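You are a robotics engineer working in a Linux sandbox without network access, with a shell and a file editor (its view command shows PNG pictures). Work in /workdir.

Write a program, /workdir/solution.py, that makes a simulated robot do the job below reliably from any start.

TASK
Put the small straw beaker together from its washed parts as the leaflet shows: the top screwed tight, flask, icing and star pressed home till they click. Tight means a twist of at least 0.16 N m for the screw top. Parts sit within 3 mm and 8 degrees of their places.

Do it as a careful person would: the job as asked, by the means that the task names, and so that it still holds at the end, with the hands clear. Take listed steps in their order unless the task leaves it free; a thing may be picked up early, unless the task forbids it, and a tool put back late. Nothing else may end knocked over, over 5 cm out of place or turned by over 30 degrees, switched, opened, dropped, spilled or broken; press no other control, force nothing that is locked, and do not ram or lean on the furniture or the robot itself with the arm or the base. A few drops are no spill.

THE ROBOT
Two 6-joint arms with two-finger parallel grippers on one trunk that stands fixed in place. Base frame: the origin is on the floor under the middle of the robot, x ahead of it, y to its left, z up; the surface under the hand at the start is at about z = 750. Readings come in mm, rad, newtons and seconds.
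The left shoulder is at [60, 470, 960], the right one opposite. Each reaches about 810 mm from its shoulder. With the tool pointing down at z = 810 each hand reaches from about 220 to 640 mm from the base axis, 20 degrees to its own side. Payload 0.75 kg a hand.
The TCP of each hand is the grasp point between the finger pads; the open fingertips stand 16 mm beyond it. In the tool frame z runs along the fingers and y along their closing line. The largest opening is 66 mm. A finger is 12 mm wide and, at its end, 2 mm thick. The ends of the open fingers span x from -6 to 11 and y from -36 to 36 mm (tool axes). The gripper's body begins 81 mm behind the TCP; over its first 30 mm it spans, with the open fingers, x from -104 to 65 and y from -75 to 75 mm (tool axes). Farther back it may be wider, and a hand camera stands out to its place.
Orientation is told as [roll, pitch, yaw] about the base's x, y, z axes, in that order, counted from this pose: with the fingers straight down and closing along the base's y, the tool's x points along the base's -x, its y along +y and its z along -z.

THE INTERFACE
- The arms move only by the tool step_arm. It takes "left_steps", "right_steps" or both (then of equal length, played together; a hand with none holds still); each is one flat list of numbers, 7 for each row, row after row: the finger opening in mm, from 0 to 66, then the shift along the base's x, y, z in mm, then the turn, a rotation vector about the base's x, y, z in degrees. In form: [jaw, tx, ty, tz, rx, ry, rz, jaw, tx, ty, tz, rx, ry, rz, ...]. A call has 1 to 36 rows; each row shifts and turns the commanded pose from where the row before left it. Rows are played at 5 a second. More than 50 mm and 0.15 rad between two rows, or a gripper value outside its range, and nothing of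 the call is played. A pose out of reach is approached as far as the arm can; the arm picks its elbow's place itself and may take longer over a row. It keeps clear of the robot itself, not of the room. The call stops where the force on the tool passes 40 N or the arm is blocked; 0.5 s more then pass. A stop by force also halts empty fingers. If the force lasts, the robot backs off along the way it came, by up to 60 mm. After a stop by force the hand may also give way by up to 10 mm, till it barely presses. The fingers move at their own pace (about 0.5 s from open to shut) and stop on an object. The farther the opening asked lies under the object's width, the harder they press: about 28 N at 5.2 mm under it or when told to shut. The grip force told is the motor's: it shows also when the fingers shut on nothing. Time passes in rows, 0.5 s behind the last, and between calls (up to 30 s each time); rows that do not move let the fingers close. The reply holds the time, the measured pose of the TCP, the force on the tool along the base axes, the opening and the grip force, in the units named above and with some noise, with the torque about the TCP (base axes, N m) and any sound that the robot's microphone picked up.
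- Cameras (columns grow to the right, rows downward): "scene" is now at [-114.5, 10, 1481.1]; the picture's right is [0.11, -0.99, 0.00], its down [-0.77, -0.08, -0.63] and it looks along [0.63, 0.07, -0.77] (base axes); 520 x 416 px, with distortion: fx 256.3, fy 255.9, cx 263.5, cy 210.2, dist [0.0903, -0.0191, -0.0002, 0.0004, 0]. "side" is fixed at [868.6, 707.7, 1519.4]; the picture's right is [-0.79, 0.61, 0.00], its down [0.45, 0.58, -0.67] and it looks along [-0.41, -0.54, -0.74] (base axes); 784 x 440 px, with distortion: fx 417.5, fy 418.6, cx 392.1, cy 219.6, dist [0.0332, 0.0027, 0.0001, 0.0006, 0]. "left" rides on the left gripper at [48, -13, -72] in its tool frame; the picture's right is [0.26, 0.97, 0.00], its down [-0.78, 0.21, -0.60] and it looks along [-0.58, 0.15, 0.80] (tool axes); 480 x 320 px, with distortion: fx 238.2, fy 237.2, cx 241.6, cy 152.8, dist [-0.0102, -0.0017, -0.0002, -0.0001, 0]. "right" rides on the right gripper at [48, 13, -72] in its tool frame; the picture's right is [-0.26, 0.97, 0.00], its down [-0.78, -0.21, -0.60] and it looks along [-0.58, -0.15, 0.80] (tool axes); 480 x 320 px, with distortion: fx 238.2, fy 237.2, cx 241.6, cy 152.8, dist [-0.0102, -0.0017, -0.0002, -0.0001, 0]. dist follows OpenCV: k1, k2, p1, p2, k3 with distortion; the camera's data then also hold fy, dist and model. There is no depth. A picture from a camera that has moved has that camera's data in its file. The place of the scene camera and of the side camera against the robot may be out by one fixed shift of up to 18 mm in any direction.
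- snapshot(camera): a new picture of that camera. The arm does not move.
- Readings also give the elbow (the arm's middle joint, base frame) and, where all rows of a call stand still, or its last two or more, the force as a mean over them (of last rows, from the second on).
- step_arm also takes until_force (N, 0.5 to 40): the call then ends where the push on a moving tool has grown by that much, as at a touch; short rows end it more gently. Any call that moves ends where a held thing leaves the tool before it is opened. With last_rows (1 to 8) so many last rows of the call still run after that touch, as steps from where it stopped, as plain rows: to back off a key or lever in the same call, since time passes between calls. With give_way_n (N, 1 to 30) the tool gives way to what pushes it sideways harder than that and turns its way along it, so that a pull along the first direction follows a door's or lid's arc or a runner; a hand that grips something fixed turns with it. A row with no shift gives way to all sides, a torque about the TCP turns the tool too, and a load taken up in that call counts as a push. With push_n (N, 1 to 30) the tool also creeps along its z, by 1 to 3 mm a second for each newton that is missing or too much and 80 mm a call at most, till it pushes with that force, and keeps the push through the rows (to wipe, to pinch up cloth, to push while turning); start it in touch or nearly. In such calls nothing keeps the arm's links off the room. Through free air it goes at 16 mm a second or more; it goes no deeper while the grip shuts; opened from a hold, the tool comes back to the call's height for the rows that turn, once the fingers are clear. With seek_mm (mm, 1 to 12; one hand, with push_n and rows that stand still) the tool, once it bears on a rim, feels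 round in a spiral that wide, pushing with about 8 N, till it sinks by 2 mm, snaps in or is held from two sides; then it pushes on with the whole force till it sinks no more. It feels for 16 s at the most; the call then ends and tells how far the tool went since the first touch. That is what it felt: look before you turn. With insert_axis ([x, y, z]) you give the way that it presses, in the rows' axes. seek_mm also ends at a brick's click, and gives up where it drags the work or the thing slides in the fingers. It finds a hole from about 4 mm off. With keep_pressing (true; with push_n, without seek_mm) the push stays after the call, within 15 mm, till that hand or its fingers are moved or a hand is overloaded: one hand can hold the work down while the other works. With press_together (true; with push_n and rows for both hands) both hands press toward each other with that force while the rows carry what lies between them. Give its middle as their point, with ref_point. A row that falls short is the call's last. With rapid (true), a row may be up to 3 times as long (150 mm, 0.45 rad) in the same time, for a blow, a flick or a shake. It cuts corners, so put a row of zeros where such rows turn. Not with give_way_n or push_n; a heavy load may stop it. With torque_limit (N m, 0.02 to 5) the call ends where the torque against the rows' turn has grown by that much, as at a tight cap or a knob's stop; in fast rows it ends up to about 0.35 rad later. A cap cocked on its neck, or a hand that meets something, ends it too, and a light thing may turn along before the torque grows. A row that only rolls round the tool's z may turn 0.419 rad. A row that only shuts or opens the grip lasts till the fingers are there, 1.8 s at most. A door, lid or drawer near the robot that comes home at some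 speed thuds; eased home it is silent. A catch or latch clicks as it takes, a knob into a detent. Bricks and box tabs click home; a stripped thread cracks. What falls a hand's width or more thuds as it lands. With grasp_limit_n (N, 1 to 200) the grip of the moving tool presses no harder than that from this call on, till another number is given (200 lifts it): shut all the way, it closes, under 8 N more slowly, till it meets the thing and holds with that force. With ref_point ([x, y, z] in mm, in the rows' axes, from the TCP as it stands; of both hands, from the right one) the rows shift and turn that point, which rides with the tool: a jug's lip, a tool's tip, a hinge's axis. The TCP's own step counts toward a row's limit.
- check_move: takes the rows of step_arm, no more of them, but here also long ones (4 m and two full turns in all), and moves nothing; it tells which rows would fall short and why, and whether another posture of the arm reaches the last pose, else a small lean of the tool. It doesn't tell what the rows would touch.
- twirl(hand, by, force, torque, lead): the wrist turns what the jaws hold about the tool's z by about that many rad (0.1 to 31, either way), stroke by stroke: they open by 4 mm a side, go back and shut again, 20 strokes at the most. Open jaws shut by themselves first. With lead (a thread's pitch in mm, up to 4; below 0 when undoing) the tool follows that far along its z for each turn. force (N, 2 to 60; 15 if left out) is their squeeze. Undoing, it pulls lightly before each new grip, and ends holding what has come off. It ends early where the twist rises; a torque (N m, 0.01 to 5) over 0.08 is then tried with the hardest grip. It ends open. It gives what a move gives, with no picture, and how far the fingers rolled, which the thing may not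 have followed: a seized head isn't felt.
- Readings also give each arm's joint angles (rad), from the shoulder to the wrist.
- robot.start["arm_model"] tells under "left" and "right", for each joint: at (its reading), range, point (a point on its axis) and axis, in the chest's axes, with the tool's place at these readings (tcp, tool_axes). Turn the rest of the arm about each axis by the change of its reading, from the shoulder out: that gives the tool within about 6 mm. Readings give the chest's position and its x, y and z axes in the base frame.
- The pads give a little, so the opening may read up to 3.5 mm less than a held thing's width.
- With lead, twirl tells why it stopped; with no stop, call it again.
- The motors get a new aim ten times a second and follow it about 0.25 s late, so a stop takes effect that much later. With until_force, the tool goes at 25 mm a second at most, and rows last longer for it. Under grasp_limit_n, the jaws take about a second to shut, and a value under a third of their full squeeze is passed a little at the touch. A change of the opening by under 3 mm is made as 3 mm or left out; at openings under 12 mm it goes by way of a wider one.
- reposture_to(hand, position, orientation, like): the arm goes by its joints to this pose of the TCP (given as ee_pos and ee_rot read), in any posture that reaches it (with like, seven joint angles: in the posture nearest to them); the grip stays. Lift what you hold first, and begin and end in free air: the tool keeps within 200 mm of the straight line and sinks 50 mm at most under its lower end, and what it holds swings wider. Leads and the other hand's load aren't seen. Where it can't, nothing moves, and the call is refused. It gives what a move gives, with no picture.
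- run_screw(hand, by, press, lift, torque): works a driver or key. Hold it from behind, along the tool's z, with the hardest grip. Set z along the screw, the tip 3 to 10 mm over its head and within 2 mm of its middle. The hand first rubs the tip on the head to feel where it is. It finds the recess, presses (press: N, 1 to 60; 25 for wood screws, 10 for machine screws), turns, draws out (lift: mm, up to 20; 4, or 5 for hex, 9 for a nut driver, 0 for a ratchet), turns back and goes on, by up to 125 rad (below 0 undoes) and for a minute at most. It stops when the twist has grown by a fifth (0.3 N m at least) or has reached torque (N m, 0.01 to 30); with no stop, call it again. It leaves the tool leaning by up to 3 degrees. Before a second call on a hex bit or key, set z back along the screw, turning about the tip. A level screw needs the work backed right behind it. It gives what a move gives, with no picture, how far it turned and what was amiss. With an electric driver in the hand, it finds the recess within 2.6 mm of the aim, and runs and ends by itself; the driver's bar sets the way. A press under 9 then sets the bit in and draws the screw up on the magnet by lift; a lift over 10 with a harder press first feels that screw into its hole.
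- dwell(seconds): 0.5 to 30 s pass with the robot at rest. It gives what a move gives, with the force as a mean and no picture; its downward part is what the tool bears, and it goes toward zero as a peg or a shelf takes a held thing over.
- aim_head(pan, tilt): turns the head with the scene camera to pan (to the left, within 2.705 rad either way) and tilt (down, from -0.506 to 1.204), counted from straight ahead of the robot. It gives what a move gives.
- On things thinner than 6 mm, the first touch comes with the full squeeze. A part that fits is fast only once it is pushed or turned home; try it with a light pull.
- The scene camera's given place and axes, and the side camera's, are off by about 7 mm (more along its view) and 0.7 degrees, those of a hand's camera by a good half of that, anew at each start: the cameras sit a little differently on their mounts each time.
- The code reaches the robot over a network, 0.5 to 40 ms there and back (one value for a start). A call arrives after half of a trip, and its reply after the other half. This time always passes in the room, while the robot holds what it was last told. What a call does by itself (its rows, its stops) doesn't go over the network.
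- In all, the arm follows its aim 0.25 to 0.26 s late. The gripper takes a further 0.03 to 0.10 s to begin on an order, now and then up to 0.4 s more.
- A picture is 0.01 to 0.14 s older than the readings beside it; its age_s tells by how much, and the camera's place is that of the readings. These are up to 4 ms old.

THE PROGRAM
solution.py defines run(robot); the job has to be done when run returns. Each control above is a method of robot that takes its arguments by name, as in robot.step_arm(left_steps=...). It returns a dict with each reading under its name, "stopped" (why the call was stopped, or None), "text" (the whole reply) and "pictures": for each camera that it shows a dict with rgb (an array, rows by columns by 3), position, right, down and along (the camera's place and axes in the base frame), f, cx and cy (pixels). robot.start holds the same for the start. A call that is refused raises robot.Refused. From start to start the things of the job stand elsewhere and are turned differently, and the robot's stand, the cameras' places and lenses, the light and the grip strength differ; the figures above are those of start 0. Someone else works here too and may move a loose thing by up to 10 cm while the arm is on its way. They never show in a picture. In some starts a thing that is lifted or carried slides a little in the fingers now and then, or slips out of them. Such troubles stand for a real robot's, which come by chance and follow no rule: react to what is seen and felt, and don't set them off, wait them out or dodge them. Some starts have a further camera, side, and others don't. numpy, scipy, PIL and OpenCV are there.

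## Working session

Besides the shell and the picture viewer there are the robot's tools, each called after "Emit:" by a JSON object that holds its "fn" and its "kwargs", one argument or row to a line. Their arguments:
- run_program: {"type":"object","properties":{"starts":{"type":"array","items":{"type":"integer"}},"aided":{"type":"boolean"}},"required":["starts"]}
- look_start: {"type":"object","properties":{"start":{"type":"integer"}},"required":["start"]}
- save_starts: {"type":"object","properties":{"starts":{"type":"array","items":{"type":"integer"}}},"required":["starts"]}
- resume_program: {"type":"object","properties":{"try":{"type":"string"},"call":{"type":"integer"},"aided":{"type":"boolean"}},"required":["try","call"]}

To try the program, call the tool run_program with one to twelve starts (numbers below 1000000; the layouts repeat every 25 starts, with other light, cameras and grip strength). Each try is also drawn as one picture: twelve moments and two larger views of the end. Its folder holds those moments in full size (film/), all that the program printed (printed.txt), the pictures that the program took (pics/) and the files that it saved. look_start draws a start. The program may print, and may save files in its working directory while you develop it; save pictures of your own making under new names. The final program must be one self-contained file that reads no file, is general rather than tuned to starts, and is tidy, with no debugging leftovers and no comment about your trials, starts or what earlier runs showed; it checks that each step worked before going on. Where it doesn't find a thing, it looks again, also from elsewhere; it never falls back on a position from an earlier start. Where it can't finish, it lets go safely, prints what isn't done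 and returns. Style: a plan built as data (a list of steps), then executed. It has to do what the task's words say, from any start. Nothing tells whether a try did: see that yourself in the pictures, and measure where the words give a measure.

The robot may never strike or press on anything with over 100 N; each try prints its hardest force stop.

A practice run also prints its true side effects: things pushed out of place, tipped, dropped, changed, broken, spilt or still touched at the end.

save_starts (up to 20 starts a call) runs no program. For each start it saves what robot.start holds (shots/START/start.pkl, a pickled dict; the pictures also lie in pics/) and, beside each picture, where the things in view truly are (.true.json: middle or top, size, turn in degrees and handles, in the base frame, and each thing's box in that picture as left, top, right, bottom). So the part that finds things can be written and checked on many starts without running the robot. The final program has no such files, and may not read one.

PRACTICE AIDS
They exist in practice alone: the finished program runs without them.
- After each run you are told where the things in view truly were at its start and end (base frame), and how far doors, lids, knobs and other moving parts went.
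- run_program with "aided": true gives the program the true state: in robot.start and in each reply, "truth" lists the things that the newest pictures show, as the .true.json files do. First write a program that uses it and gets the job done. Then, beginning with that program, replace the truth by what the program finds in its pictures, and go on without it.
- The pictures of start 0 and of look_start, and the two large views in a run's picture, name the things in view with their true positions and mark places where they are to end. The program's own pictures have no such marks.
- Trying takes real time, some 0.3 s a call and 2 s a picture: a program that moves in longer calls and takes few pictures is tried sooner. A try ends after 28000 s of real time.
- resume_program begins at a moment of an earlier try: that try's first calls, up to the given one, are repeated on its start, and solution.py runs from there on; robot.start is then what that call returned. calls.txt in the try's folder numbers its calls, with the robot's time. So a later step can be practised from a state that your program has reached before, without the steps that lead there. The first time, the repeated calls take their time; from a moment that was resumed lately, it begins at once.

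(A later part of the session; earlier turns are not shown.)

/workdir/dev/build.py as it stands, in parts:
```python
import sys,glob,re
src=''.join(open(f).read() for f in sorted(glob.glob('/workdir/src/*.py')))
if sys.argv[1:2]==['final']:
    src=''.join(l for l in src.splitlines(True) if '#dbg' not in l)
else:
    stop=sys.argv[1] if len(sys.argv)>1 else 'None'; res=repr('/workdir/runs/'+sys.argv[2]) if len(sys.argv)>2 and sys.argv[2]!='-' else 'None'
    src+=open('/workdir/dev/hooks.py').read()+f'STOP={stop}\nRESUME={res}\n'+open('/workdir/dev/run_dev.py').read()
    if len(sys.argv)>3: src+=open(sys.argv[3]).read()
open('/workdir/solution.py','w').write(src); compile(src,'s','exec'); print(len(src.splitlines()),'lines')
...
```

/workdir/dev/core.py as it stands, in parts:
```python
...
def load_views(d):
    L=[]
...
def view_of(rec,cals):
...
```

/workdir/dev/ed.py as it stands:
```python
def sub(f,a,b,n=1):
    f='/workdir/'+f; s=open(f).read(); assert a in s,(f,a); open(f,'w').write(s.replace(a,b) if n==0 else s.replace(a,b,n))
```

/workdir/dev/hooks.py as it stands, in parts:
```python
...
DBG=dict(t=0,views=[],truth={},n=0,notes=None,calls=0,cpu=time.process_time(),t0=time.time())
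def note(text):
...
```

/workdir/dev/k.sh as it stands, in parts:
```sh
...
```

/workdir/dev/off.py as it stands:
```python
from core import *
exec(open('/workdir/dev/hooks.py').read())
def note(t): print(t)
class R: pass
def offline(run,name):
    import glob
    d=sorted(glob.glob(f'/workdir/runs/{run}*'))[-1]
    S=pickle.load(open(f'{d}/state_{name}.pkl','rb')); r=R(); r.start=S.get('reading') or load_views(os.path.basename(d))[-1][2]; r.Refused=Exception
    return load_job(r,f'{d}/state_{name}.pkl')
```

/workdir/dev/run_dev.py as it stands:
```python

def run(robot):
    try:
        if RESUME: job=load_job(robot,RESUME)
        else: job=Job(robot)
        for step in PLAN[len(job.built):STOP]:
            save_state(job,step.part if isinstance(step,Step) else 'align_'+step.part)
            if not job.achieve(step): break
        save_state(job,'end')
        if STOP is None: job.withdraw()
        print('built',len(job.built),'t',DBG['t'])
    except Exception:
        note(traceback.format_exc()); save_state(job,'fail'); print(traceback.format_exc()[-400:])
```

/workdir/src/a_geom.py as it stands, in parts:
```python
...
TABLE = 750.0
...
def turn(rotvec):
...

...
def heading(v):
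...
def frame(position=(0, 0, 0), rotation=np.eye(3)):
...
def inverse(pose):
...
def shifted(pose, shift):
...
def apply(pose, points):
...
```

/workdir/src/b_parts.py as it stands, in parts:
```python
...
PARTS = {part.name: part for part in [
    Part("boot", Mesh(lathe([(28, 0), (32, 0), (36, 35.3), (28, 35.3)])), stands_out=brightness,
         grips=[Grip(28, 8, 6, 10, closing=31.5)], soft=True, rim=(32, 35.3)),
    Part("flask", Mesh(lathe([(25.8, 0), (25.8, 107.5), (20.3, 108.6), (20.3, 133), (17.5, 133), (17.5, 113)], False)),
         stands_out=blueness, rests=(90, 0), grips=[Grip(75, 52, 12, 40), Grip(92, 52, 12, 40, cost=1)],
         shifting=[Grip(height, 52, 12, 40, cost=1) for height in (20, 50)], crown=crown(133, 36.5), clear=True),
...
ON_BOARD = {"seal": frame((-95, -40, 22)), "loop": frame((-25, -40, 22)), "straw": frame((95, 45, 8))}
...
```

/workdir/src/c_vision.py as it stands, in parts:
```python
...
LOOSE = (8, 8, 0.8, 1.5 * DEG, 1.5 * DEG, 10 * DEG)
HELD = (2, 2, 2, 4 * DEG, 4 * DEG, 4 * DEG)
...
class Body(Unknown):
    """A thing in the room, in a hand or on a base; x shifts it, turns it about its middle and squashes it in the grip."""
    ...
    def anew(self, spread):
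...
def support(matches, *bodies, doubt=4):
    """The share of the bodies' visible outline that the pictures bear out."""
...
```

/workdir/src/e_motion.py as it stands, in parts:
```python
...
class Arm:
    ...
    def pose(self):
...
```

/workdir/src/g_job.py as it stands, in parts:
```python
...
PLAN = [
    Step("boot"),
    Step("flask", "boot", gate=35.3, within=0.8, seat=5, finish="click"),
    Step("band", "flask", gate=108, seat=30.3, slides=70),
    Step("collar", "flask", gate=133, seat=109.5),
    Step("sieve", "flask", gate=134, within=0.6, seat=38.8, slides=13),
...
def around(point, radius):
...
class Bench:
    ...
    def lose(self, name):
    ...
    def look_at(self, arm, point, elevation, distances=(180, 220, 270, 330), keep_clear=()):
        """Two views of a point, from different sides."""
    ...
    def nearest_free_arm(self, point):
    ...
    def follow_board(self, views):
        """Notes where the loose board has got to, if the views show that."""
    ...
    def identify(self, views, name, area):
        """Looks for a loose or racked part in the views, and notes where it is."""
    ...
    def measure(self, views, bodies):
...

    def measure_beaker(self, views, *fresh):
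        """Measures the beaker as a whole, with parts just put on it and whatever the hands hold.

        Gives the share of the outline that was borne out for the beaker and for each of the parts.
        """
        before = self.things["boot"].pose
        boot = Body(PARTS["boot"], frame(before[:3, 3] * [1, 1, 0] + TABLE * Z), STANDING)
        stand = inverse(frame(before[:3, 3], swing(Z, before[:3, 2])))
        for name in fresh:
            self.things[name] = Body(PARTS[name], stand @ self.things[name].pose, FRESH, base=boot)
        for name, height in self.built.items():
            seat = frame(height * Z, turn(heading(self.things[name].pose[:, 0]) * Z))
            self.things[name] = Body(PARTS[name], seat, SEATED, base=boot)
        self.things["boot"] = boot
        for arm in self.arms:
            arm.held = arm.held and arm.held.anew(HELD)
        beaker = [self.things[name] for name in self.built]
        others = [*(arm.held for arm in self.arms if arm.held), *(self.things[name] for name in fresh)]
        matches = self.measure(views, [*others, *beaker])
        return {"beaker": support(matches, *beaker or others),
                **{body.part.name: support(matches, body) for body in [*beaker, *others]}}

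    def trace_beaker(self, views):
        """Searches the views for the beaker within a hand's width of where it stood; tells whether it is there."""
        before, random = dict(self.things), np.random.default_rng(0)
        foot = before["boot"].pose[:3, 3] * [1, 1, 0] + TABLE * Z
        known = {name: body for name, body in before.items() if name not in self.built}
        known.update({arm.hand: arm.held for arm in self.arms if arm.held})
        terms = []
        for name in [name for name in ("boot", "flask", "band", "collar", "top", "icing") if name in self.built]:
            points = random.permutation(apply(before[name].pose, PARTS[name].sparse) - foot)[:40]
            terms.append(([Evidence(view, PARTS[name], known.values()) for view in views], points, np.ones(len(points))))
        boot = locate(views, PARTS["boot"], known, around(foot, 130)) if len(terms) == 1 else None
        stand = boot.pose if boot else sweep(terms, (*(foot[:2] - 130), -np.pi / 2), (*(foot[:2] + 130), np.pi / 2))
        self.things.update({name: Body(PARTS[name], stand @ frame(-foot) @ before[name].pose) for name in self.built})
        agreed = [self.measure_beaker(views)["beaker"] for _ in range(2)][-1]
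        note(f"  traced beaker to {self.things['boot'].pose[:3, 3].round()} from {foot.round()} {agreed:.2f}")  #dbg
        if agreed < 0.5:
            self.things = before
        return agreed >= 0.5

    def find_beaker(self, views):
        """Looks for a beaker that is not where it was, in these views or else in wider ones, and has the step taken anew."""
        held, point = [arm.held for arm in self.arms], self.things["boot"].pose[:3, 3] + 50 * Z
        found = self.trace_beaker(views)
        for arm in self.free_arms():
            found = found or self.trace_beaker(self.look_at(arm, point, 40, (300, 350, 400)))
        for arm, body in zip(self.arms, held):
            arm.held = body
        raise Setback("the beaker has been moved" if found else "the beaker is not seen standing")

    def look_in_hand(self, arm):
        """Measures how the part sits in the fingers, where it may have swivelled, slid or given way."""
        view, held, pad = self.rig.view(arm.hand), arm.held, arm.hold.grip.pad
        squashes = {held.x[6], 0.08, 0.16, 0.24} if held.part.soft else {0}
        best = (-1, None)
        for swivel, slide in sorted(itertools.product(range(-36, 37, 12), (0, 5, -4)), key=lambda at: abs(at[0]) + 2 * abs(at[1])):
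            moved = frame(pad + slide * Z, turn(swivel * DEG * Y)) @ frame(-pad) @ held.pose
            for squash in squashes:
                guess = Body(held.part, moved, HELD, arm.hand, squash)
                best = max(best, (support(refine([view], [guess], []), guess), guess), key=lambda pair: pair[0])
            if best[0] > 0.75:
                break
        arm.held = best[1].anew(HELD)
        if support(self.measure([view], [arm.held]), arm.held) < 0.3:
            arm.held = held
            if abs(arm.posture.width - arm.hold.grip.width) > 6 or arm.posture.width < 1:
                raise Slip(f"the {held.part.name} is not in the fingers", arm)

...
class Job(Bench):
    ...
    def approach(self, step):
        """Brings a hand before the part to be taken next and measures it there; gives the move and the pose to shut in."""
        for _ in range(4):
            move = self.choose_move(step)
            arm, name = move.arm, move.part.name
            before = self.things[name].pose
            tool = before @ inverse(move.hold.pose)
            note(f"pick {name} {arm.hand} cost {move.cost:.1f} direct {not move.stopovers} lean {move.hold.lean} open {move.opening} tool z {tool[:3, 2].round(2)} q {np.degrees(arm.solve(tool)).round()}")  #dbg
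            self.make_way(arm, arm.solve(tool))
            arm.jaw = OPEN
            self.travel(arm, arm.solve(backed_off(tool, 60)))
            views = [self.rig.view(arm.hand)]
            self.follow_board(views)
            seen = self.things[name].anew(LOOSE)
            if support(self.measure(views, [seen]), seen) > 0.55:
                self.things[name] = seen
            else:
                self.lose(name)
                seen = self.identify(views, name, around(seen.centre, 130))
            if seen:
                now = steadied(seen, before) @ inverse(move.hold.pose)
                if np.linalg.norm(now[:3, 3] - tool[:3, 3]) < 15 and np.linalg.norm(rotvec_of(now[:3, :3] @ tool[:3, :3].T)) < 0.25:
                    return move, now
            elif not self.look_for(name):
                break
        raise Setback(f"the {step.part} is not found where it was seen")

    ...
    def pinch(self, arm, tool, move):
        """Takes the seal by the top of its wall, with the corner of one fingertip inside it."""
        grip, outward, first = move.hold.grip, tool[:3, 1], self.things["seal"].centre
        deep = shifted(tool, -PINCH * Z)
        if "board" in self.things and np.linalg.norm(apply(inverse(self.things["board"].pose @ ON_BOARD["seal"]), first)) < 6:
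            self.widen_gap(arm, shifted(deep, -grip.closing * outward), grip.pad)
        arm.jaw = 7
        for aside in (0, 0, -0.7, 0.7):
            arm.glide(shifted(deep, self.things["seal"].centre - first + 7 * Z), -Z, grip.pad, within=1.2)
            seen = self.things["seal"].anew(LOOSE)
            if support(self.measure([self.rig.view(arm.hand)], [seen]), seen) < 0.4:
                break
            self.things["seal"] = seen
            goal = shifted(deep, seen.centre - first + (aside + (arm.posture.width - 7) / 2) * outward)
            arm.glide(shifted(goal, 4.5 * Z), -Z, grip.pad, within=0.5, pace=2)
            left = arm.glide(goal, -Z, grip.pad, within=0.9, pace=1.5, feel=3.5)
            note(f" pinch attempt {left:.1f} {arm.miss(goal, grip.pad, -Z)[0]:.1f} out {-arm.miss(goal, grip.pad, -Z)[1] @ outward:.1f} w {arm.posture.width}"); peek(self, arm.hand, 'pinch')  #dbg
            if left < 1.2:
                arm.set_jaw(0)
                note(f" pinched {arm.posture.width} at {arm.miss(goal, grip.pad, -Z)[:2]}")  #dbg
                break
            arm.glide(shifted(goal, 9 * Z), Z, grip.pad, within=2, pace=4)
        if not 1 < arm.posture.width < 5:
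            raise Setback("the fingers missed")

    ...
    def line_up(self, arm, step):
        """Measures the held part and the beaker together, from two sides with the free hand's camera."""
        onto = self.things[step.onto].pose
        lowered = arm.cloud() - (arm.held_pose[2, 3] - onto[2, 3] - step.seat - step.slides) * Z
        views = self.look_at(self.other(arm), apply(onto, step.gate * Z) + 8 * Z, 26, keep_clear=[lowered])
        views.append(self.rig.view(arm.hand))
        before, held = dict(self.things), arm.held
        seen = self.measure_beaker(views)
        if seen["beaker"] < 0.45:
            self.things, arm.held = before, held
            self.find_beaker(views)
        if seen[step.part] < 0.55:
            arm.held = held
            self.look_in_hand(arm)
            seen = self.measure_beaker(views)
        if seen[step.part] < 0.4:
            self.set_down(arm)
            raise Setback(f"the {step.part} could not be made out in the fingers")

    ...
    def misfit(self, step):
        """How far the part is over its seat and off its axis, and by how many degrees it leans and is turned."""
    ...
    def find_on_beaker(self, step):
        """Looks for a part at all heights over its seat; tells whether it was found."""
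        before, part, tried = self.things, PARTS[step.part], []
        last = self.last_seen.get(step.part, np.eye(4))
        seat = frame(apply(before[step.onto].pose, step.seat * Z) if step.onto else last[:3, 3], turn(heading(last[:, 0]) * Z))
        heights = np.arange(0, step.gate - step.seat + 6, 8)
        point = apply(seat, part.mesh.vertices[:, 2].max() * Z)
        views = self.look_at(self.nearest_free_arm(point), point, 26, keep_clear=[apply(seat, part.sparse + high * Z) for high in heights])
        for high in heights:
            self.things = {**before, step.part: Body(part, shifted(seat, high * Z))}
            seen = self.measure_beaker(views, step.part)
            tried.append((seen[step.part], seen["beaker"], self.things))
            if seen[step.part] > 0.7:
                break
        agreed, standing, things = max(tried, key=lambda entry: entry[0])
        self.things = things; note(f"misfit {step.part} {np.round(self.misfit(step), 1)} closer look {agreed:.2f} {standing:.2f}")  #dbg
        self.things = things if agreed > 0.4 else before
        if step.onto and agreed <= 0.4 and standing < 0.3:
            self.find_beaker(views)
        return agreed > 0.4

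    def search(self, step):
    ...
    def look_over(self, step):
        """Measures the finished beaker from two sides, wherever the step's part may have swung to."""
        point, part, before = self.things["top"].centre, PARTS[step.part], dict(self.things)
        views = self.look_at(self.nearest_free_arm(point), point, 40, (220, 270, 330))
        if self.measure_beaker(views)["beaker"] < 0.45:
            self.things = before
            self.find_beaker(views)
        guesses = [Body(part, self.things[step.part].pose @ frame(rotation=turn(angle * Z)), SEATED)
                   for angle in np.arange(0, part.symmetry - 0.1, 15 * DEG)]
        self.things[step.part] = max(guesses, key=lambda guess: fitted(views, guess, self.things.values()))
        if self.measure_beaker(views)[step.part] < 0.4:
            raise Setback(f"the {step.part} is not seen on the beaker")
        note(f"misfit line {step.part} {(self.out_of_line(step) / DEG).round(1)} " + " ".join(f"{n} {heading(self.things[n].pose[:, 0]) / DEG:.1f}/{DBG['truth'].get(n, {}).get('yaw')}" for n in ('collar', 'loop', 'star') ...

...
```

```bash
cd /workdir/dev && cat > e1.py <<'EOF'
from ed import sub
G='src/g_job.py'
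sub(G,'''    def measure_beaker(self, views, *fresh):
        """Measures the beaker as a whole, with parts just put on it and whatever the hands hold.

        Gives the share of the outline that was borne out for the beaker and for each of the parts.
        """
        before = self.things["boot"].pose
''','''    def measure_beaker(self, views, *fresh):
        """Measures the beaker as a whole, with parts just put on it and whatever the hands hold; again if it has shifted.

        Gives the share of the outline that was borne out for the beaker and for each of the parts.
        """
        before, held = dict(self.things), [arm.held for arm in self.arms]
        for _ in range(3):
            shift = (self.things["boot"].pose - before["boot"].pose)[:3, 3] * [1, 1, 0]
            self.things.update({name: Body(PARTS[name], shifted(before[name].pose, shift)) for name in fresh})
            for arm, body in zip(self.arms, held):
                arm.held = body and body.anew(HELD)
            seen = self.fit_beaker(views, fresh)
            if np.linalg.norm(self.things["boot"].x[:2]) < 3:
                break
        return seen

    def fit_beaker(self, views, fresh):
        before = self.things["boot"].pose
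        for view in views:
            view.x[:] = 0
''')
sub(G,'''        self.things["boot"] = boot
        for arm in self.arms:
            arm.held = arm.held and arm.held.anew(HELD)
        beaker =''','''        self.things["boot"] = boot
        beaker =''')
sub(G,'''        agreed = [self.measure_beaker(views)["beaker"] for _ in range(2)][-1]
''','''        agreed = self.measure_beaker(views)["beaker"]
''')
sub(G,'''            views = [self.rig.view(arm.hand)]
            self.follow_board(views)
            seen = self.things[name].anew(LOOSE)
            if support(self.measure(views, [seen]), seen) > 0.55:
                self.things[name] = seen
            else:
                self.lose(name)
                seen = self.identify(views, name, around(seen.centre, 130))
            if seen:
''','''            seen = self.look_before(arm, name)
            if seen:
''')
sub(G,'''    def look_in_hand(self, arm):
''','''    def look_before(self, arm, name):
        """Measures the part before the hand, or looks for it nearby; gives it, or None if it is not in view."""
        views, seen = [self.rig.view(arm.hand)], self.things[name].anew(LOOSE)
        agreed = support(self.measure(views, [seen]), seen)
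        unmoved = agreed > 0.38 and np.linalg.norm(seen.x[:2]) < 4
        if not (unmoved and name in ON_BOARD):
            self.follow_board(views)
        if unmoved or agreed > 0.55:
            self.things[name] = seen
            return seen
        self.lose(name)
        return self.identify(views, name, around(seen.centre, 130))

    def look_in_hand(self, arm):
''')
sub(G,'''        if "board" in self.things and np.linalg.norm(apply(inverse(self.things["board"].pose @ ON_BOARD["seal"]), first)) < 6:
''','''        if first[2] > TABLE + ON_BOARD["seal"][2, 3] - 4:
''')
sub(G,'''        before, part, tried = self.things, PARTS[step.part], []
        last = self.last_seen.get(step.part, np.eye(4))
        seat = frame(apply(before[step.onto].pose, step.seat * Z) if step.onto else last[:3, 3], turn(heading(last[:, 0]) * Z))
        heights = np.arange(0, step.gate - step.seat + 6, 8)
        point = apply(seat, part.mesh.vertices[:, 2].max() * Z)
        views = self.look_at(self.nearest_free_arm(point), point, 26, keep_clear=[apply(seat, part.sparse + high * Z) for high in heights])
        for high in heights:
            self.things = {**before, step.part: Body(part, shifted(seat, high * Z))}
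            seen = self.measure_beaker(views, step.part)
            tried.append((seen[step.part], seen["beaker"], self.things))
            if seen[step.part] > 0.7:
                break
        agreed, standing, things = max(tried, key=lambda entry: entry[0])
        self.things = things; note(f"misfit {step.part} {np.round(self.misfit(step), 1)} closer look {agreed:.2f} {standing:.2f}")  #dbg
        self.things = things if agreed > 0.4 else before
        if step.onto and agreed <= 0.4 and standing < 0.3:
            self.find_beaker(views)
        return agreed > 0.4
''','''        def seat():
            point = apply(self.things[step.onto].pose, step.seat * Z) if step.onto else last[:3, 3]
            return frame(point, turn(heading(last[:, 0]) * Z))

        part, last, tried = PARTS[step.part], self.last_seen.get(step.part, np.eye(4)), []
        heights = np.arange(0, step.gate - step.seat + 6, 8)
        point, clouds = apply(seat(), part.mesh.vertices[:, 2].max() * Z), [apply(seat(), part.sparse + high * Z) for high in heights]
        views = self.look_at(self.nearest_free_arm(point), point, 26, keep_clear=clouds)
        if step.onto:
            self.check_beaker(views, 0.3)
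        before, lowest = self.things, seat()
        for high in heights:
            self.things = {**before, step.part: Body(part, shifted(lowest, high * Z))}
            tried.append((self.measure_beaker(views, step.part)[step.part], self.things))
            if tried[-1][0] > 0.7:
                break
        agreed, things = max(tried, key=lambda entry: entry[0])
        self.things = things; note(f"misfit {step.part} {np.round(self.misfit(step), 1)} closer look {agreed:.2f}")  #dbg
        self.things = things if agreed > 0.4 else before
        return agreed > 0.4
''')
sub(G,'''    def find_beaker(self, views):
        """Looks for a beaker that is not where it was, in these views or else in wider ones, and has the step taken anew."""
        held, point = [arm.held for arm in self.arms], self.things["boot"].pose[:3, 3] + 50 * Z
        found = self.trace_beaker(views)
''','''    def check_beaker(self, views, least=0.45):
        """Measures the beaker; if it is not where it was, looks for it farther afield and has the step taken anew."""
        before, held = dict(self.things), [arm.held for arm in self.arms]
        seen = self.measure_beaker(views)
        if seen["beaker"] >= least:
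            return seen
        self.things, point = before, before["boot"].pose[:3, 3] + 50 * Z
        for arm, body in zip(self.arms, held):
            arm.held = body
        found = self.trace_beaker(views)
''')
sub(G,'''        before, held = dict(self.things), arm.held
        seen = self.measure_beaker(views)
        if seen["beaker"] < 0.45:
            self.things, arm.held = before, held
            self.find_beaker(views)
        if seen[step.part] < 0.55:
''','''        held, seen = arm.held, self.check_beaker(views)
        if seen[step.part] < 0.55:
''')
sub(G,'''        point, part, before = self.things["top"].centre, PARTS[step.part], dict(self.things)
        views = self.look_at(self.nearest_free_arm(point), point, 40, (220, 270, 330))
        if self.measure_beaker(views)["beaker"] < 0.45:
            self.things = before
            self.find_beaker(views)
''','''        point, part = self.things["top"].centre, PARTS[step.part]
        views = self.look_at(self.nearest_free_arm(point), point, 40, (220, 270, 330))
        self.check_beaker(views)
''')
EOF
python e1.py; grep -n "find_beaker" ../src/*.py; ./k.sh 046_start209 | tail -8; ./k.sh 046_start210 | tail -12 | cut -c1-600; ls ../runs/046_start209/*.pkl ../runs/046_start210/*.pkl
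```

```text
1218 SETBACK star: the star is not seen on the beaker | misfit star [13.2 6.4 1.6 1.5] closer look 0.20 0.89
1337 SETBACK star: the star is nowhere to be seen | misfit star [13.2 6.4 1.9 1.7] closer look 0.18 0.88
1442 SETBACK star: the star is nowhere to be seen | misfit star [13.2 6.6 1.3 1.1] closer look 0.15 0.86
1551 SETBACK star: the star is nowhere to be seen | misfit star [-0.6 2.4 2.6 2.1] closer look 0.28 0.87
1668 SETBACK star: the star is nowhere to be seen | misfit star [14.7 6.5 1.5 1.4] closer look 0.18 0.87
1776 SETBACK star: the star is nowhere to be seen | misfit star [-0.4 1.9 3.7 1.2] closer look 0.25 0.82
1886 SETBACK star: the star is nowhere to be seen
1886 == end call 1305 real 3053
107 == flask call 62 real 164 | 107 pick flask right cost 5.9 direct False lean 120 open 66.0 | shut 50.6 | 178 pick flask right cost 2.8 lean -30 open 66.0 | 199 pick flask right cost 2.8 lean -30 open 66.0 | shut 50.0 | flask attempt 0: 26.8 of 30.3 left; [0.8 0.7 0. ] | hop attempt 0: 4.9 | >> heard: snap | misfit flask [1.5 0.9 0.3 0. ] support 0.73
275 == band call 175 real 438 | 275 pick band left cost 0.8 lean 0 open 27 | shut 2.6 | >> the held thing left the tool
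295 SETBACK band: the left arm was stopped: the held thing left the tool | 309 pick band left cost 0.8 lean 0 open 27 | shut 2.2 | band attempt 0: 3.7 of 7.7 left; [0.1 0.3 0. ] | misfit band [3.3 0.9 1.3 0. ] support 0.81 | misfit band [0.4 0.9 0.3 0. ] closer look 0.92 0.82
391 == collar call 274 real 569 | 391 pick collar right cost 9.0 direct False lean -50 open 32.4 | shut 8.8 | 466 pick collar right cost 1.3 lean 10 open 66.0 | 471 pick collar right cost 5.7 lean 30 open 66.0 | 486 pick collar right cost 5.7 lean 30 open 66.0 | 500 pick collar right cost 5.7 lean 30 open 66.0
515 SETBACK collar: the collar is not found where it was seen | 518 pick collar right cost 5.7 lean 30 open 66.0 | 531 pick collar right cost 5.7 lean 30 open 66.0 | 546 pick collar right cost 5.7 lean 30 open 66.0 | 560 pick collar right cost 5.7 lean 30 open 66.0
575 SETBACK collar: the collar is not found where it was seen | 577 pick collar right cost 5.7 lean 30 open 66.0 | 591 pick collar right cost 5.7 lean 30 open 66.0 | 605 pick collar right cost 5.7 lean 30 open 66.0 | 620 pick collar right cost 5.7 lean 30 open 66.0
635 SETBACK collar: the collar is not found where it was seen | 638 pick collar right cost 5.7 lean 30 open 66.0 | 651 pick collar right cost 5.7 lean 30 open 66.0 | 666 pick collar right cost 5.7 lean 30 open 66.0 | 681 pick collar right cost 5.7 lean 30 open 66.0
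695 SETBACK collar: the collar is not found where it was seen | 698 pick collar right cost 5.7 lean 30 open 66.0 | 711 pick collar right cost 5.7 lean 30 open 66.0 | 726 pick collar right cost 5.7 lean 30 open 66.0 | 741 pick collar right cost 5.7 lean 30 open 66.0
755 SETBACK collar: the collar is not found where it was seen | 758 pick collar right cost 5.7 lean 30 open 66.0 | 771 pick collar right cost 5.7 lean 30 open 66.0 | 786 pick collar right cost 5.7 lean 30 open 66.0 | 800 pick collar right cost 5.7 lean 30 open 66.0
815 SETBACK collar: the collar is not found where it was seen | 817 pick collar right cost 5.7 lean 30 open 66.0 | 831 pick collar right cost 5.7 lean 30 open 66.0 | 845 pick collar right cost 5.7 lean 30 open 66.0 | 860 pick collar right cost 5.7 lean 30 open 66.0
874 SETBACK collar: the collar is not found where it was seen
874 == end call 512 real 1056
../runs/046_start209/joints.pkl
../runs/046_start209/state_band.pkl
../runs/046_start209/state_boot.pkl
../runs/046_start209/state_collar.pkl
../runs/046_start209/state_end.pkl
../runs/046_start209/state_flask.pkl
../runs/046_start209/state_icing.pkl
../runs/046_start209/state_loop.pkl
../runs/046_start209/state_seal.pkl
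../runs/046_start209/state_setback1035.pkl
../runs/046_start209/state_setback1089.pkl
../runs/046_start209/state_setback1143.pkl
../runs/046_start209/state_setback1197.pkl
../runs/046_start209/state_setback1251.pkl
../runs/046_start209/state_setback1305.pkl
../runs/046_start209/state_setback440.pkl
../runs/046_start209/state_setback981.pkl
../runs/046_start209/state_sieve.pkl
../runs/046_start209/state_star.pkl
../runs/046_start209/state_straw.pkl
../runs/046_start209/state_surveyed.pkl
../runs/046_start209/state_top.pkl
../runs/046_start209/views.pkl
../runs/046_start210/joints.pkl
../runs/046_start210/state_band.pkl
../runs/046_start210/state_boot.pkl
../runs/046_start210/state_collar.pkl
../runs/046_start210/state_end.pkl
../runs/046_start210/state_flask.pkl
../runs/046_start210/state_setback191.pkl
../runs/046_start210/state_setback332.pkl
../runs/046_start210/state_setback362.pkl
../runs/046_start210/state_setback392.pkl
../runs/046_start210/state_setback422.pkl
../runs/046_start210/state_setback452.pkl
../runs/046_start210/state_setback482.pkl
../runs/046_start210/state_setback512.pkl
../runs/046_start210/state_surveyed.pkl
../runs/046_start210/views.pkl
```

```bash
cd /workdir/dev && cat > e1.py <<'EOF'
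from ed import sub
G='src/g_job.py'
sub(G,"shifted(before[name].pose, shift)) for name in fresh})","shifted(before[name].pose, shift)) for name in (*self.built, *fresh)})")
EOF
python e1.py; grep -n -E "== star|misfit star|SETBACK|m[0-9]+ .* (star|boot) at" ../runs/046_start209/notes.txt | awk -F: '$2+0>1100' | head -24 | cut -c1-220
```

```text
1099:1111   m106 0.90 star at [ 556.6 -318.6  810. ] tilt 90.5 d [-0.  0.  0.] [-0.3 -0.2 -0.2] sq 0.00 true-est [0.7 3.4 1.2] tilt 92
1100:1116   m107 0.86 star at [438.7  -7.9 808.7] tilt 94.1 d [ 0.  0. -0.] [ 0.2 -0.   0. ] sq 0.00 true-est [-2.8  2.8  0.3] tilt 94
1122:1143   m108 0.85 star at [435.7  -2.6 759. ] tilt 92.7 d [-0.8  1.9  0.3] [ 0.5 -0.5 -0.5] sq -0.00 true-est [-2.4  0.6 -0.7] tilt 93
1147:1160   m109 0.83 star at [435.8  -1.5 797.2] tilt 92.9 d [-0.2  0.1  0.4] [ 0.4 -0.3 -0.1] sq -0.00 true-est [-3.1  1.3  0.2] tilt 92
1152:1177   m112 0.91 star at [291.2 -18.  961. ] tilt 0.5 d [ 0.8 -0.4 -1.6] [-0.9  0.5 -0.1] sq 0.00 true-est [-0.4  0.9  0.3] tilt 1
1153:1177   m112 0.95 boot at [290.6 -19.1 751. ] tilt 0.5 d [-0.1  0.7  1. ] [ 0.3 -0.4 -0. ] sq -0.00 true-est [-1.5 -0.8 -1.6] tilt 0
1194:1207   m114 0.50 star at [287.6 -29.5 927. ] tilt 1.6 d [ 1.9  4.1 -0.1] [-1.   0.4 -0.4] sq 0.00 true-est [-3.  -2.2 -2.8] tilt 0
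1195:1207   m114 0.65 boot at [286.8 -30.  750.4] tilt 0.4 d [ -3.9 -11.    0.4] [ 0.4 -0.2  0. ] sq 0.00 true-est [-1.7 -0.9 -1.1] tilt 0
1198:1207 misfit star [2.1 2.2 2.  1.3] support 0.50
1199:1218   m116 0.12 star at [288.2 -25.9 924.9] tilt 1.7 d [2.4 3.3 0.5] [-1.3  1.  -0.4] sq 0.00 true-est [-3.7 -5.8 -0.6] tilt 0
1200:1218   m116 0.47 boot at [287.6 -27.7 749.9] tilt 0.5 d [-3.1 -8.6 -0.1] [ 0.3 -0.4  0. ] sq 0.00 true-est [-2.5 -3.2 -0.5] tilt 0
1203:1218   m116 0.09 star at [289.8 -23.7 936.4] tilt 0.2 d [3.1 5.4 4.1] [-0.2  0.1 -0.7] sq -0.00 true-est [ -4.8  -7.5 -12.1] tilt 0
1204:1218   m116 0.27 boot at [288.  -28.2 749.8] tilt 0.5 d [-2.8 -9.1 -0.2] [ 0.2 -0.4  0. ] sq -0.00 true-est [-2.8 -2.8 -0.4] tilt 0
1207:1218   m116 0.15 star at [290.1 -25.5 940.4] tilt 1.4 d [2.9 4.7 0.2] [-0.2 -1.3 -2.5] sq -0.00 true-est [ -4.5  -5.7 -16.1] tilt 0
1208:1218   m116 0.73 boot at [287.8 -29.5 749.7] tilt 0.4 d [ -2.9 -10.4  -0.3] [ 0.2 -0.4  0. ] sq 0.00 true-est [-2.7 -1.4 -0.4] tilt 0
1211:1218   m116 0.06 star at [289.4 -24.2 949.8] tilt 1.2 d [2.6 5.2 1.6] [ 1.3 -0.5 -1.1] sq 0.00 true-est [ -4.1  -6.2 -25.6] tilt 0
1212:1218   m116 0.69 boot at [287.7 -30.  749.7] tilt 0.4 d [ -3.  -10.9  -0.3] [ 0.1 -0.4  0. ] sq 0.00 true-est [-2.6 -1.  -0.4] tilt 0
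1215:1218 misfit star [16.2  5.9  1.1  4.1] closer look 0.15 0.82
1216:1218 SETBACK star: the star is not seen on the beaker
1218:1232   m118 0.19 star at [285.7 -28.  924.6] tilt 3.4 d [0.2 3.5 0.4] [-2.3  2.4  3. ] sq -0.00 true-est [-1.9 -4.3 -0.3] tilt 0
1219:1232   m118 0.69 boot at [288.  -29.9 749.7] tilt 0.5 d [ -2.8 -10.8  -0.3] [ 0.1 -0.4  0. ] sq -0.00 true-est [-2.8 -1.1 -0.4] tilt 0
1222:1232   m118 0.20 star at [290.2 -25.1 937.5] tilt 1.7 d [3.5 4.3 5.3] [ 1.9 -0.3  0.4] sq -0.00 true-est [ -5.1  -5.1 -13.2] tilt 0
1223:1232   m118 0.67 boot at [287.8 -30.  749.7] tilt 0.4 d [ -3.  -10.9  -0.3] [ 0.1 -0.4  0. ] sq -0.00 true-est [-2.7 -1.  -0.4] tilt 0
1226:1232   m118 0.15 star at [289.8 -25.3 940. ] tilt 0.8 d [ 3.1  4.4 -0.2] [ 1.1 -0.2  0.5] sq -0.00 true-est [ -4.7  -5.3 -15.7] tilt 0
```

```bash
cd /workdir/dev && cat > t6.py <<'EOF'
from off import *
import core,time
core.note=lambda t:None; core.DBG=DBG; core.sketch=lambda *a:None; core.dbg_yaw=lambda s:0
job=offline('046_start209','setback981'); cals={a.hand:a.calibration for a in job.arms}; L=load_views('046_start209')
print(job.things['boot'].pose[:3,3], job.last_seen['star'][:3,3])
base=dict(job.things)
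for idx in ((112,113),(114,115),(116,117)):
    V=[view_of(L[i],cals) for i in idx]
    job.things=dict(base); job.things['star']=Body(PARTS['star'],job.last_seen['star'])
    t=time.time(); s=job.measure_beaker(V,'star'); print(idx,{k:round(v,2) for k,v in s.items()},job.things['boot'].pose[:3,3].round(1),np.round(job.misfit(PLAN[10]),1),time.time()-t, V[0].truth['boot']['centre'])
EOF
python t6.py
```

```text
[290.63 -19.14 750.96] [289.09 -22.05 927.65]
(112, 113) {'beaker': np.float64(0.87), 'boot': np.float64(0.93), 'flask': np.float64(0.71), 'band': np.float64(0.66), 'collar': np.float64(0.84), 'sieve': np.float64(0.0), 'seal': np.float64(0.0), 'top': np.float64(0.72), 'straw': np.float64(0.0), 'loop': np.float64(0.85), 'icing': np.float64(0.92), 'star': np.float64(0.86)} [286.8 -30.8 750.1] [-0.8  0.2  0.3  5.2] 3.067812442779541 [285.0, -31.0, 767.0]
(114, 115) {'beaker': np.float64(0.93), 'boot': np.float64(0.71), 'flask': np.float64(0.56), 'band': np.float64(0.76), 'collar': np.float64(0.92), 'sieve': np.float64(0.0), 'seal': np.float64(0.0), 'top': np.float64(0.8), 'straw': np.float64(0.0), 'loop': np.float64(0.94), 'icing': np.float64(0.94), 'star': np.float64(0.86)} [287.6 -31.1 749.4] [-1.4  0.4  0.4  6.5] 2.9312312602996826 [285.0, -31.0, 767.0]
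(116, 117) {'beaker': np.float64(0.92), 'boot': np.float64(0.67), 'flask': np.float64(0.67), 'band': np.float64(0.77), 'collar': np.float64(0.91), 'sieve': np.float64(0.0), 'seal': np.float64(0.0), 'top': np.float64(0.74), 'straw': np.float64(0.0), 'loop': np.float64(0.92), 'icing': np.float64(0.94), 'star': np.float64(0.88)} [287.8 -31.  749.3] [-1.4  0.2  0.5  6.2] 2.9186441898345947 [285.0, -31.0, 767.0]
```

```bash
cd /workdir && rm -rf dev/bak/src_047 && cp -r src dev/bak/src_047 && python dev/build.py None
```

```text
2430 lines
```

Emit:
{"fn": "run_program", "kwargs": {
  "starts": [210,212,213,214,215,216,217,219],
  "aided": true
}}

```text
start 210: the program ran to its end; ended at 1912 s after 1225 calls; force stops 0; side effects: none; picture: runs/047_start210/film.png
truly, at the start (base frame, mm): striped boot middle [438.0, 216.0, 767.0], turned 163.0 degrees; grip band middle [387.0, 412.0, 766.0], turned 65.0 degrees; handle collar middle [690.0, -218.0, 782.0], turned 113.0 degrees; fruit sieve middle [562.0, 151.0, 801.0], turned -145.0 degrees; seal ring middle [510.0, -95.0, 774.0], turned -90.0 degrees; straw middle [595.0, -285.0, 828.0], turned -90.0 degrees; carrying loop middle [510.0, -189.0, 774.0], turned -90.0 degrees; small flask middle [540.0, 18.0, 776.0], turned 15.0 degrees; screw top middle [337.0, 119.0, 770.0], turned -162.0 degrees; icing dome middle [569.0, 407.0, 759.0], turned -169.0 degrees; small star cap middle [370.0, -76.0, 757.0], turned 97.0 degrees; drying board middle [550.0, -190.0, 791.0], turned -90.0 degrees
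truly, at the end (base frame, mm): striped boot middle [297.0, 11.0, 767.0], turned 164.0 degrees; grip band middle [297.0, 10.0, 801.0], turned 50.0 degrees; handle collar middle [297.0, 12.0, 837.0], turned 176.0 degrees; fruit sieve middle [297.0, 11.0, 845.0], turned 171.0 degrees; seal ring middle [297.0, 12.0, 894.0], turned -103.0 degrees; straw middle [296.0, 10.0, 876.0], turned -39.0 degrees; carrying loop middle [272.0, 11.0, 905.0], turned 178.0 degrees; small flask middle [297.0, 11.0, 822.0], turned -63.0 degrees; screw top middle [297.0, 11.0, 893.0], turned 180.0 degrees; icing dome middle [569.0, 407.0, 759.0], turned -169.0 degrees; small star cap middle [370.0, -76.0, 757.0], turned 97.0 degrees
loop: the loop is not seen on the beaker
loop: the loop is nowhere to be seen
loop: the loop is nowhere to be seen
loop: the loop is nowhere to be seen
loop: the loop is nowhere to be seen
loop: the loop is nowhere to be seen
loop: the loop is nowhere to be seen
built 8 t 1911.7

start 212: the program ran to its end; ended at 1178 s after 1022 calls; force stops 0; side effects: none; picture: runs/047_start212/film.png
truly, at the start (base frame, mm): striped boot middle [444.0, 330.0, 767.0], turned 147.0 degrees; grip band middle [372.0, 208.0, 766.0], turned -107.0 degrees; handle collar middle [578.0, -312.0, 782.0], turned 148.0 degrees; fruit sieve middle [406.0, 464.0, 801.0], turned 13.0 degrees; seal ring middle [349.0, -169.0, 774.0], turned -72.0 degrees; straw middle [489.0, -323.0, 828.0], turned -72.0 degrees; carrying loop middle [378.0, -259.0, 774.0], turned -72.0 degrees; small flask middle [521.0, 189.0, 776.0], turned -101.0 degrees; screw top middle [375.0, 23.0, 770.0], turned 158.0 degrees; icing dome middle [570.0, 390.0, 759.0],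 turned -164.0 degrees; small star cap middle [440.0, -365.0, 765.0], turned -76.0 degrees; drying board middle [417.0, -247.0, 791.0], turned -72.0 degrees; leaflet middle [702.0, 121.0, 883.0], turned -88.0 degrees
truly, at the end (base frame, mm): striped boot middle [309.0, -56.0, 767.0], turned 173.0 degrees; grip band middle [310.0, -56.0, 801.0], turned -85.0 degrees; handle collar middle [309.0, -56.0, 837.0], turned -177.0 degrees; fruit sieve middle [309.0, -55.0, 845.0], turned 6.0 degrees; seal ring middle [308.0, -56.0, 894.0], turned -97.0 degrees; straw middle [309.0, -56.0, 876.0], turned -41.0 degrees; carrying loop middle [285.0, -57.0, 903.0], turned -177.0 degrees; small flask middle [309.0, -56.0, 822.0], turned 50.0 degrees; screw top middle [309.0, -56.0, 893.0], turned 159.0 degrees; icing dome middle [309.0, -56.0, 915.0], turned -129.0 degrees; small star cap middle [309.0, -56.0, 953.0], turned -176.0 degrees; drying board middle [417.0, -247.0, 791.0], turned -72.0 degrees
seal: the fingers missed
built 11 t 1178.4

start 213: the program ran to its end; ended at 1375 s after 1159 calls; force stops 0; side effects: none; picture: runs/047_start213/film.png
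truly, at the start (base frame, mm): striped boot middle [529.0, 228.0, 767.0], turned 64.0 degrees; grip band middle [494.0, 407.0, 766.0], turned 165.0 degrees; handle collar middle [377.0, 62.0, 782.0], turned 49.0 degrees; fruit sieve middle [424.0, 210.0, 801.0], turned 76.0 degrees; seal ring middle [443.0, -84.0, 774.0], turned -93.0 degrees; straw middle [519.0, -277.0, 828.0], turned -93.0 degrees; carrying loop middle [438.0, -177.0, 774.0], turned -93.0 degrees; small flask middle [530.0, 51.0, 776.0], turned 3.0 degrees; screw top middle [307.0, 247.0, 770.0], turned -99.0 degrees; icing dome middle [670.0, 489.0, 759.0], turned -174.0 degrees; small star cap middle [681.0, -208.0, 757.0], turned 92.0 degrees; drying board middle [478.0, -180.0, 791.0], turned -93.0 degrees; leaflet middle [740.0, 221.0, 883.0], turned -91.0 degrees
truly, at the end (base frame, mm): striped boot middle [306.0, -64.0, 767.0], turned 34.0 degrees; grip band middle [305.0, -64.0, 801.0], turned 124.0 degrees; handle collar middle [306.0, -64.0, 837.0], turned -12.0 degrees; fruit sieve middle [306.0, -65.0, 845.0], turned 9.0 degrees; seal ring middle [306.0, -65.0, 894.0], turned -75.0 degrees; straw middle [306.0, -64.0, 876.0], turned -62.0 degrees; carrying loop middle [283.0, -60.0, 903.0], turned 172.0 degrees; small flask middle [306.0, -64.0, 822.0], turned 171.0 degrees; screw top middle [306.0, -64.0, 893.0], turned 131.0 degrees; icing dome middle [306.0, -64.0, 915.0], turned 155.0 degrees; small star cap middle [306.0, -64.0, 953.0], turned 168.0 degrees; drying board middle [479.0, -181.0, 791.0], turned -93.0 degrees
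seal: the fingers missed
built 11 t 1374.7

start 214: the program ran to its end; ended at 1224 s after 1411 calls; force stops 0; side effects: none; picture: runs/047_start214/film.png
truly, at the start (base frame, mm): striped boot middle [370.0, 108.0, 767.0], turned -149.0 degrees; grip band middle [483.0, 200.0, 766.0], turned 21.0 degrees; handle collar middle [327.0, -213.0, 782.0], turned -43.0 degrees; fruit sieve middle [522.0, 105.0, 801.0], turned -6.0 degrees; seal ring middle [395.0, -59.0, 774.0], turned -79.0 degrees; straw middle [513.0, -230.0, 828.0], turned -79.0 degrees; carrying loop middle [412.0, -151.0, 774.0], turned -79.0 degrees; small flask middle [599.0, 264.0, 776.0], turned 120.0 degrees; screw top middle [361.0, 372.0, 770.0], turned -23.0 degrees; icing dome middle [356.0, 497.0, 759.0], turned -162.0 degrees; small star cap middle [512.0, -181.0, 765.0], turned -148.0 degrees; drying board middle [452.0, -145.0, 791.0], turned -79.0 degrees
truly, at the end (base frame, mm): striped boot middle [294.0, 30.0, 767.0], turned -127.0 degrees; grip band middle [295.0, 29.0, 801.0], turned 12.0 degrees; handle collar middle [294.0, 29.0, 837.0], turned -1.0 degrees; fruit sieve middle [294.0, 30.0, 845.0], turned -28.0 degrees; seal ring middle [395.0, -61.0, 775.0], turned -83.0 degrees; straw middle [513.0, -229.0, 828.0], turned -79.0 degrees; carrying loop middle [412.0, -151.0, 774.0], turned -79.0 degrees; small flask middle [294.0, 30.0, 822.0], turned -105.0 degrees; screw top middle [361.0, 372.0, 770.0], turned -23.0 degrees; icing dome middle [356.0, 497.0, 759.0], turned -162.0 degrees; small star cap middle [512.0, -181.0, 765.0], turned -147.0 degrees; drying board middle [451.0, -144.0, 791.0], turned -79.0 degrees
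flask: the flask could not be made out in the fingers
seal: the fingers missed
seal: the fingers missed
seal: the fingers missed
seal: the fingers missed
seal: the fingers missed
seal: the fingers missed
seal: the fingers missed
built 5 t 1223.8

start 215: the program ran to its end; ended at 1213 s after 929 calls; force stops 0; side effects: none; picture: runs/047_start215/film.png
truly, at the start (base frame, mm): striped boot middle [480.0, 352.0, 767.0], turned 108.0 degrees; grip band middle [441.0, 524.0, 766.0], turned -12.0 degrees; handle collar middle [388.0, -121.0, 782.0], turned -66.0 degrees; fruit sieve middle [360.0, 113.0, 801.0], turned 123.0 degrees; seal ring middle [520.0, -30.0, 774.0], turned -91.0 degrees; straw middle [601.0, -221.0, 828.0], turned -91.0 degrees; carrying loop middle [518.0, -124.0, 774.0], turned -91.0 degrees; small flask middle [537.0, 223.0, 776.0], turned 83.0 degrees; screw top middle [436.0, 236.0, 770.0], turned 171.0 degrees; icing dome middle [343.0, 389.0, 759.0], turned -136.0 degrees; small star cap middle [538.0, 81.0, 757.0], turned -13.0 degrees; drying board middle [558.0, -126.0, 791.0], turned -91.0 degrees; leaflet middle [752.0, 273.0, 883.0], turned -75.0 degrees
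truly, at the end (base frame, mm): striped boot middle [304.0, -4.0, 767.0], turned 84.0 degrees; grip band middle [305.0, -5.0, 801.0], turned -25.0 degrees; handle collar middle [304.0, -3.0, 837.0], turned -5.0 degrees; fruit sieve middle [305.0, -3.0, 845.0], turned 93.0 degrees; seal ring middle [305.0, -3.0, 894.0], turned -99.0 degrees; straw middle [304.0, -4.0, 876.0], turned -52.0 degrees; carrying loop middle [281.0, -2.0, 903.0], turned 176.0 degrees; small flask middle [304.0, -4.0, 822.0], turned 133.0 degrees; screw top middle [304.0, -4.0, 893.0], turned 161.0 degrees; icing dome middle [304.0, -4.0, 915.0], turned 155.0 degrees; small star cap middle [304.0, -4.0, 953.0], turned -5.0 degrees
flask: the left arm was stopped: stopped in row 5 (left hand): the held thing left the tool; the commanded pose is now the measured one
loop: the right arm was stopped: stopped in row 1 (right hand): the held thing left the tool; the commanded pose is now the measured one
star: the left arm was stopped: stopped in row 35 (left hand): the held thing left the tool; the commanded pose is now the measured one
built 11 t 1213.3

start 216: the program ran to its end; ended at 1412 s after 1063 calls; force stops 0; side effects: none; picture: runs/047_start216/film.png
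truly, at the start (base frame, mm): striped boot middle [571.0, 98.0, 767.0], turned 156.0 degrees; grip band middle [396.0, 218.0, 766.0], turned 124.0 degrees; handle collar middle [365.0, 32.0, 782.0], turned 13.0 degrees; fruit sieve middle [508.0, 468.0, 801.0], turned -92.0 degrees; seal ring middle [424.0, -37.0, 774.0], turned -86.0 degrees; straw middle [521.0, -221.0, 828.0], turned -86.0 degrees; carrying loop middle [430.0, -131.0, 774.0], turned -86.0 degrees; small flask middle [538.0, 259.0, 776.0], turned -20.0 degrees; screw top middle [473.0, 371.0, 770.0], turned -11.0 degrees; icing dome middle [364.0, 382.0, 759.0], turned 135.0 degrees; small star cap middle [509.0, -331.0, 757.0], turned 45.0 degrees; drying board middle [470.0, -129.0, 791.0], turned -86.0 degrees; leaflet middle [735.0, 154.0, 883.0], turned -91.0 degrees
truly, at the end (base frame, mm): striped boot middle [297.0, -61.0, 767.0], turned 157.0 degrees; grip band middle [297.0, -62.0, 801.0], turned 164.0 degrees; handle collar middle [297.0, -62.0, 837.0], turned -176.0 degrees; fruit sieve middle [297.0, -60.0, 845.0], turned -117.0 degrees; seal ring middle [297.0, -60.0, 894.0], turned -60.0 degrees; straw middle [297.0, -61.0, 875.0], turned -62.0 degrees; carrying loop middle [273.0, -63.0, 903.0], turned -175.0 degrees; small flask middle [297.0, -61.0, 822.0], turned 94.0 degrees; screw top middle [297.0, -61.0, 892.0], turned -46.0 degrees; icing dome middle [297.0, -61.0, 914.0], turned -66.0 degrees; small star cap middle [297.0, -61.0, 953.0], turned -175.0 degrees
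boot: the boot is not seen on the beaker
icing: the icing sat too badly in the fingers
icing: the icing sat too badly in the fingers
icing: the icing sat too badly in the fingers
built 11 t 1411.5

start 217: the program ran to its end; ended at 1505 s after 1349 calls; force stops 0; side effects: none; picture: runs/047_start217/film.png
truly, at the start (base frame, mm): striped boot middle [552.0, 202.0, 767.0], turned 77.0 degrees; grip band middle [439.0, 276.0, 766.0], turned -71.0 degrees; handle collar middle [333.0, -71.0, 782.0], turned -105.0 degrees; fruit sieve middle [538.0, 404.0, 801.0], turned -115.0 degrees; seal ring middle [450.0, -30.0, 774.0], turned -95.0 degrees; straw middle [517.0, -227.0, 828.0], turned -95.0 degrees; carrying loop middle [441.0, -123.0, 774.0], turned -95.0 degrees; small flask middle [373.0, 98.0, 776.0], turned 16.0 degrees; screw top middle [543.0, 99.0, 770.0], turned 70.0 degrees; icing dome middle [600.0, 539.0, 759.0], turned -25.0 degrees; small star cap middle [679.0, -253.0, 757.0], turned 171.0 degrees; drying board middle [481.0, -128.0, 791.0], turned -95.0 degrees
truly, at the end (base frame, mm): striped boot middle [296.0, -3.0, 767.0], turned 32.0 degrees; grip band middle [296.0, -2.0, 801.0], turned -76.0 degrees; handle collar middle [296.0, -2.0, 837.0], turned 175.0 degrees; fruit sieve middle [297.0, -3.0, 845.0], turned -171.0 degrees; seal ring middle [296.0, -3.0, 894.0], turned -116.0 degrees; straw middle [296.0, -3.0, 875.0], turned -59.0 degrees; carrying loop middle [272.0, 0.0, 902.0], turned 174.0 degrees; small flask middle [296.0, -3.0, 822.0], turned 175.0 degrees; screw top middle [296.0, -3.0, 892.0], turned -31.0 degrees; icing dome middle [296.0, -3.0, 914.0], turned -5.0 degrees;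 small star cap middle [296.0, -3.0, 952.0], turned -7.0 degrees
seal: the right arm was stopped: stopped in row 1 (right hand): the held thing left the tool; the commanded pose is now the measured one
seal: the fingers missed
star: the right arm was stopped: stopped in row 13 (right hand): the held thing left the tool; the commanded pose is now the measured one
built 11 t 1504.9

start 219: the program ran to its end; ended at 1191 s after 917 calls; force stops 0; side effects: none; picture: runs/047_start219/film.png
truly, at the start (base frame, mm): striped boot middle [551.0, 355.0, 767.0], turned 6.0 degrees; grip band middle [375.0, 472.0, 766.0], turned -66.0 degrees; handle collar middle [424.0, -319.0, 782.0], turned -102.0 degrees; fruit sieve middle [529.0, 174.0, 801.0], turned 1.0 degrees; seal ring middle [522.0, -101.0, 774.0], turned -90.0 degrees; straw middle [607.0, -291.0, 828.0], turned -90.0 degrees; carrying loop middle [522.0, -195.0, 774.0], turned -90.0 degrees; small flask middle [363.0, 264.0, 776.0], turned 177.0 degrees; screw top middle [668.0, 405.0, 770.0], turned -94.0 degrees; icing dome middle [534.0, 501.0, 759.0], turned 103.0 degrees; small star cap middle [447.0, -30.0, 757.0], turned -91.0 degrees
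truly, at the end (base frame, mm): striped boot middle [294.0, -3.0, 767.0], turned -48.0 degrees; grip band middle [294.0, -4.0, 801.0], turned -72.0 degrees; handle collar middle [294.0, -3.0, 837.0], turned 147.0 degrees; fruit sieve middle [295.0, -4.0, 845.0], turned -43.0 degrees; seal ring middle [295.0, -3.0, 894.0], turned -98.0 degrees; straw middle [295.0, -3.0, 876.0], turned -47.0 degrees; carrying loop middle [272.0, 9.0, 903.0], turned 151.0 degrees; small flask middle [294.0, -3.0, 822.0], turned 63.0 degrees; screw top middle [294.0, -3.0, 893.0], turned -163.0 degrees; icing dome middle [294.0, -3.0, 915.0], turned -17.0 degrees; small star cap middle [294.0, -3.0, 953.0], turned 150.0 degrees
star: the star sat too badly in the fingers
built 11 t 1190.6
```

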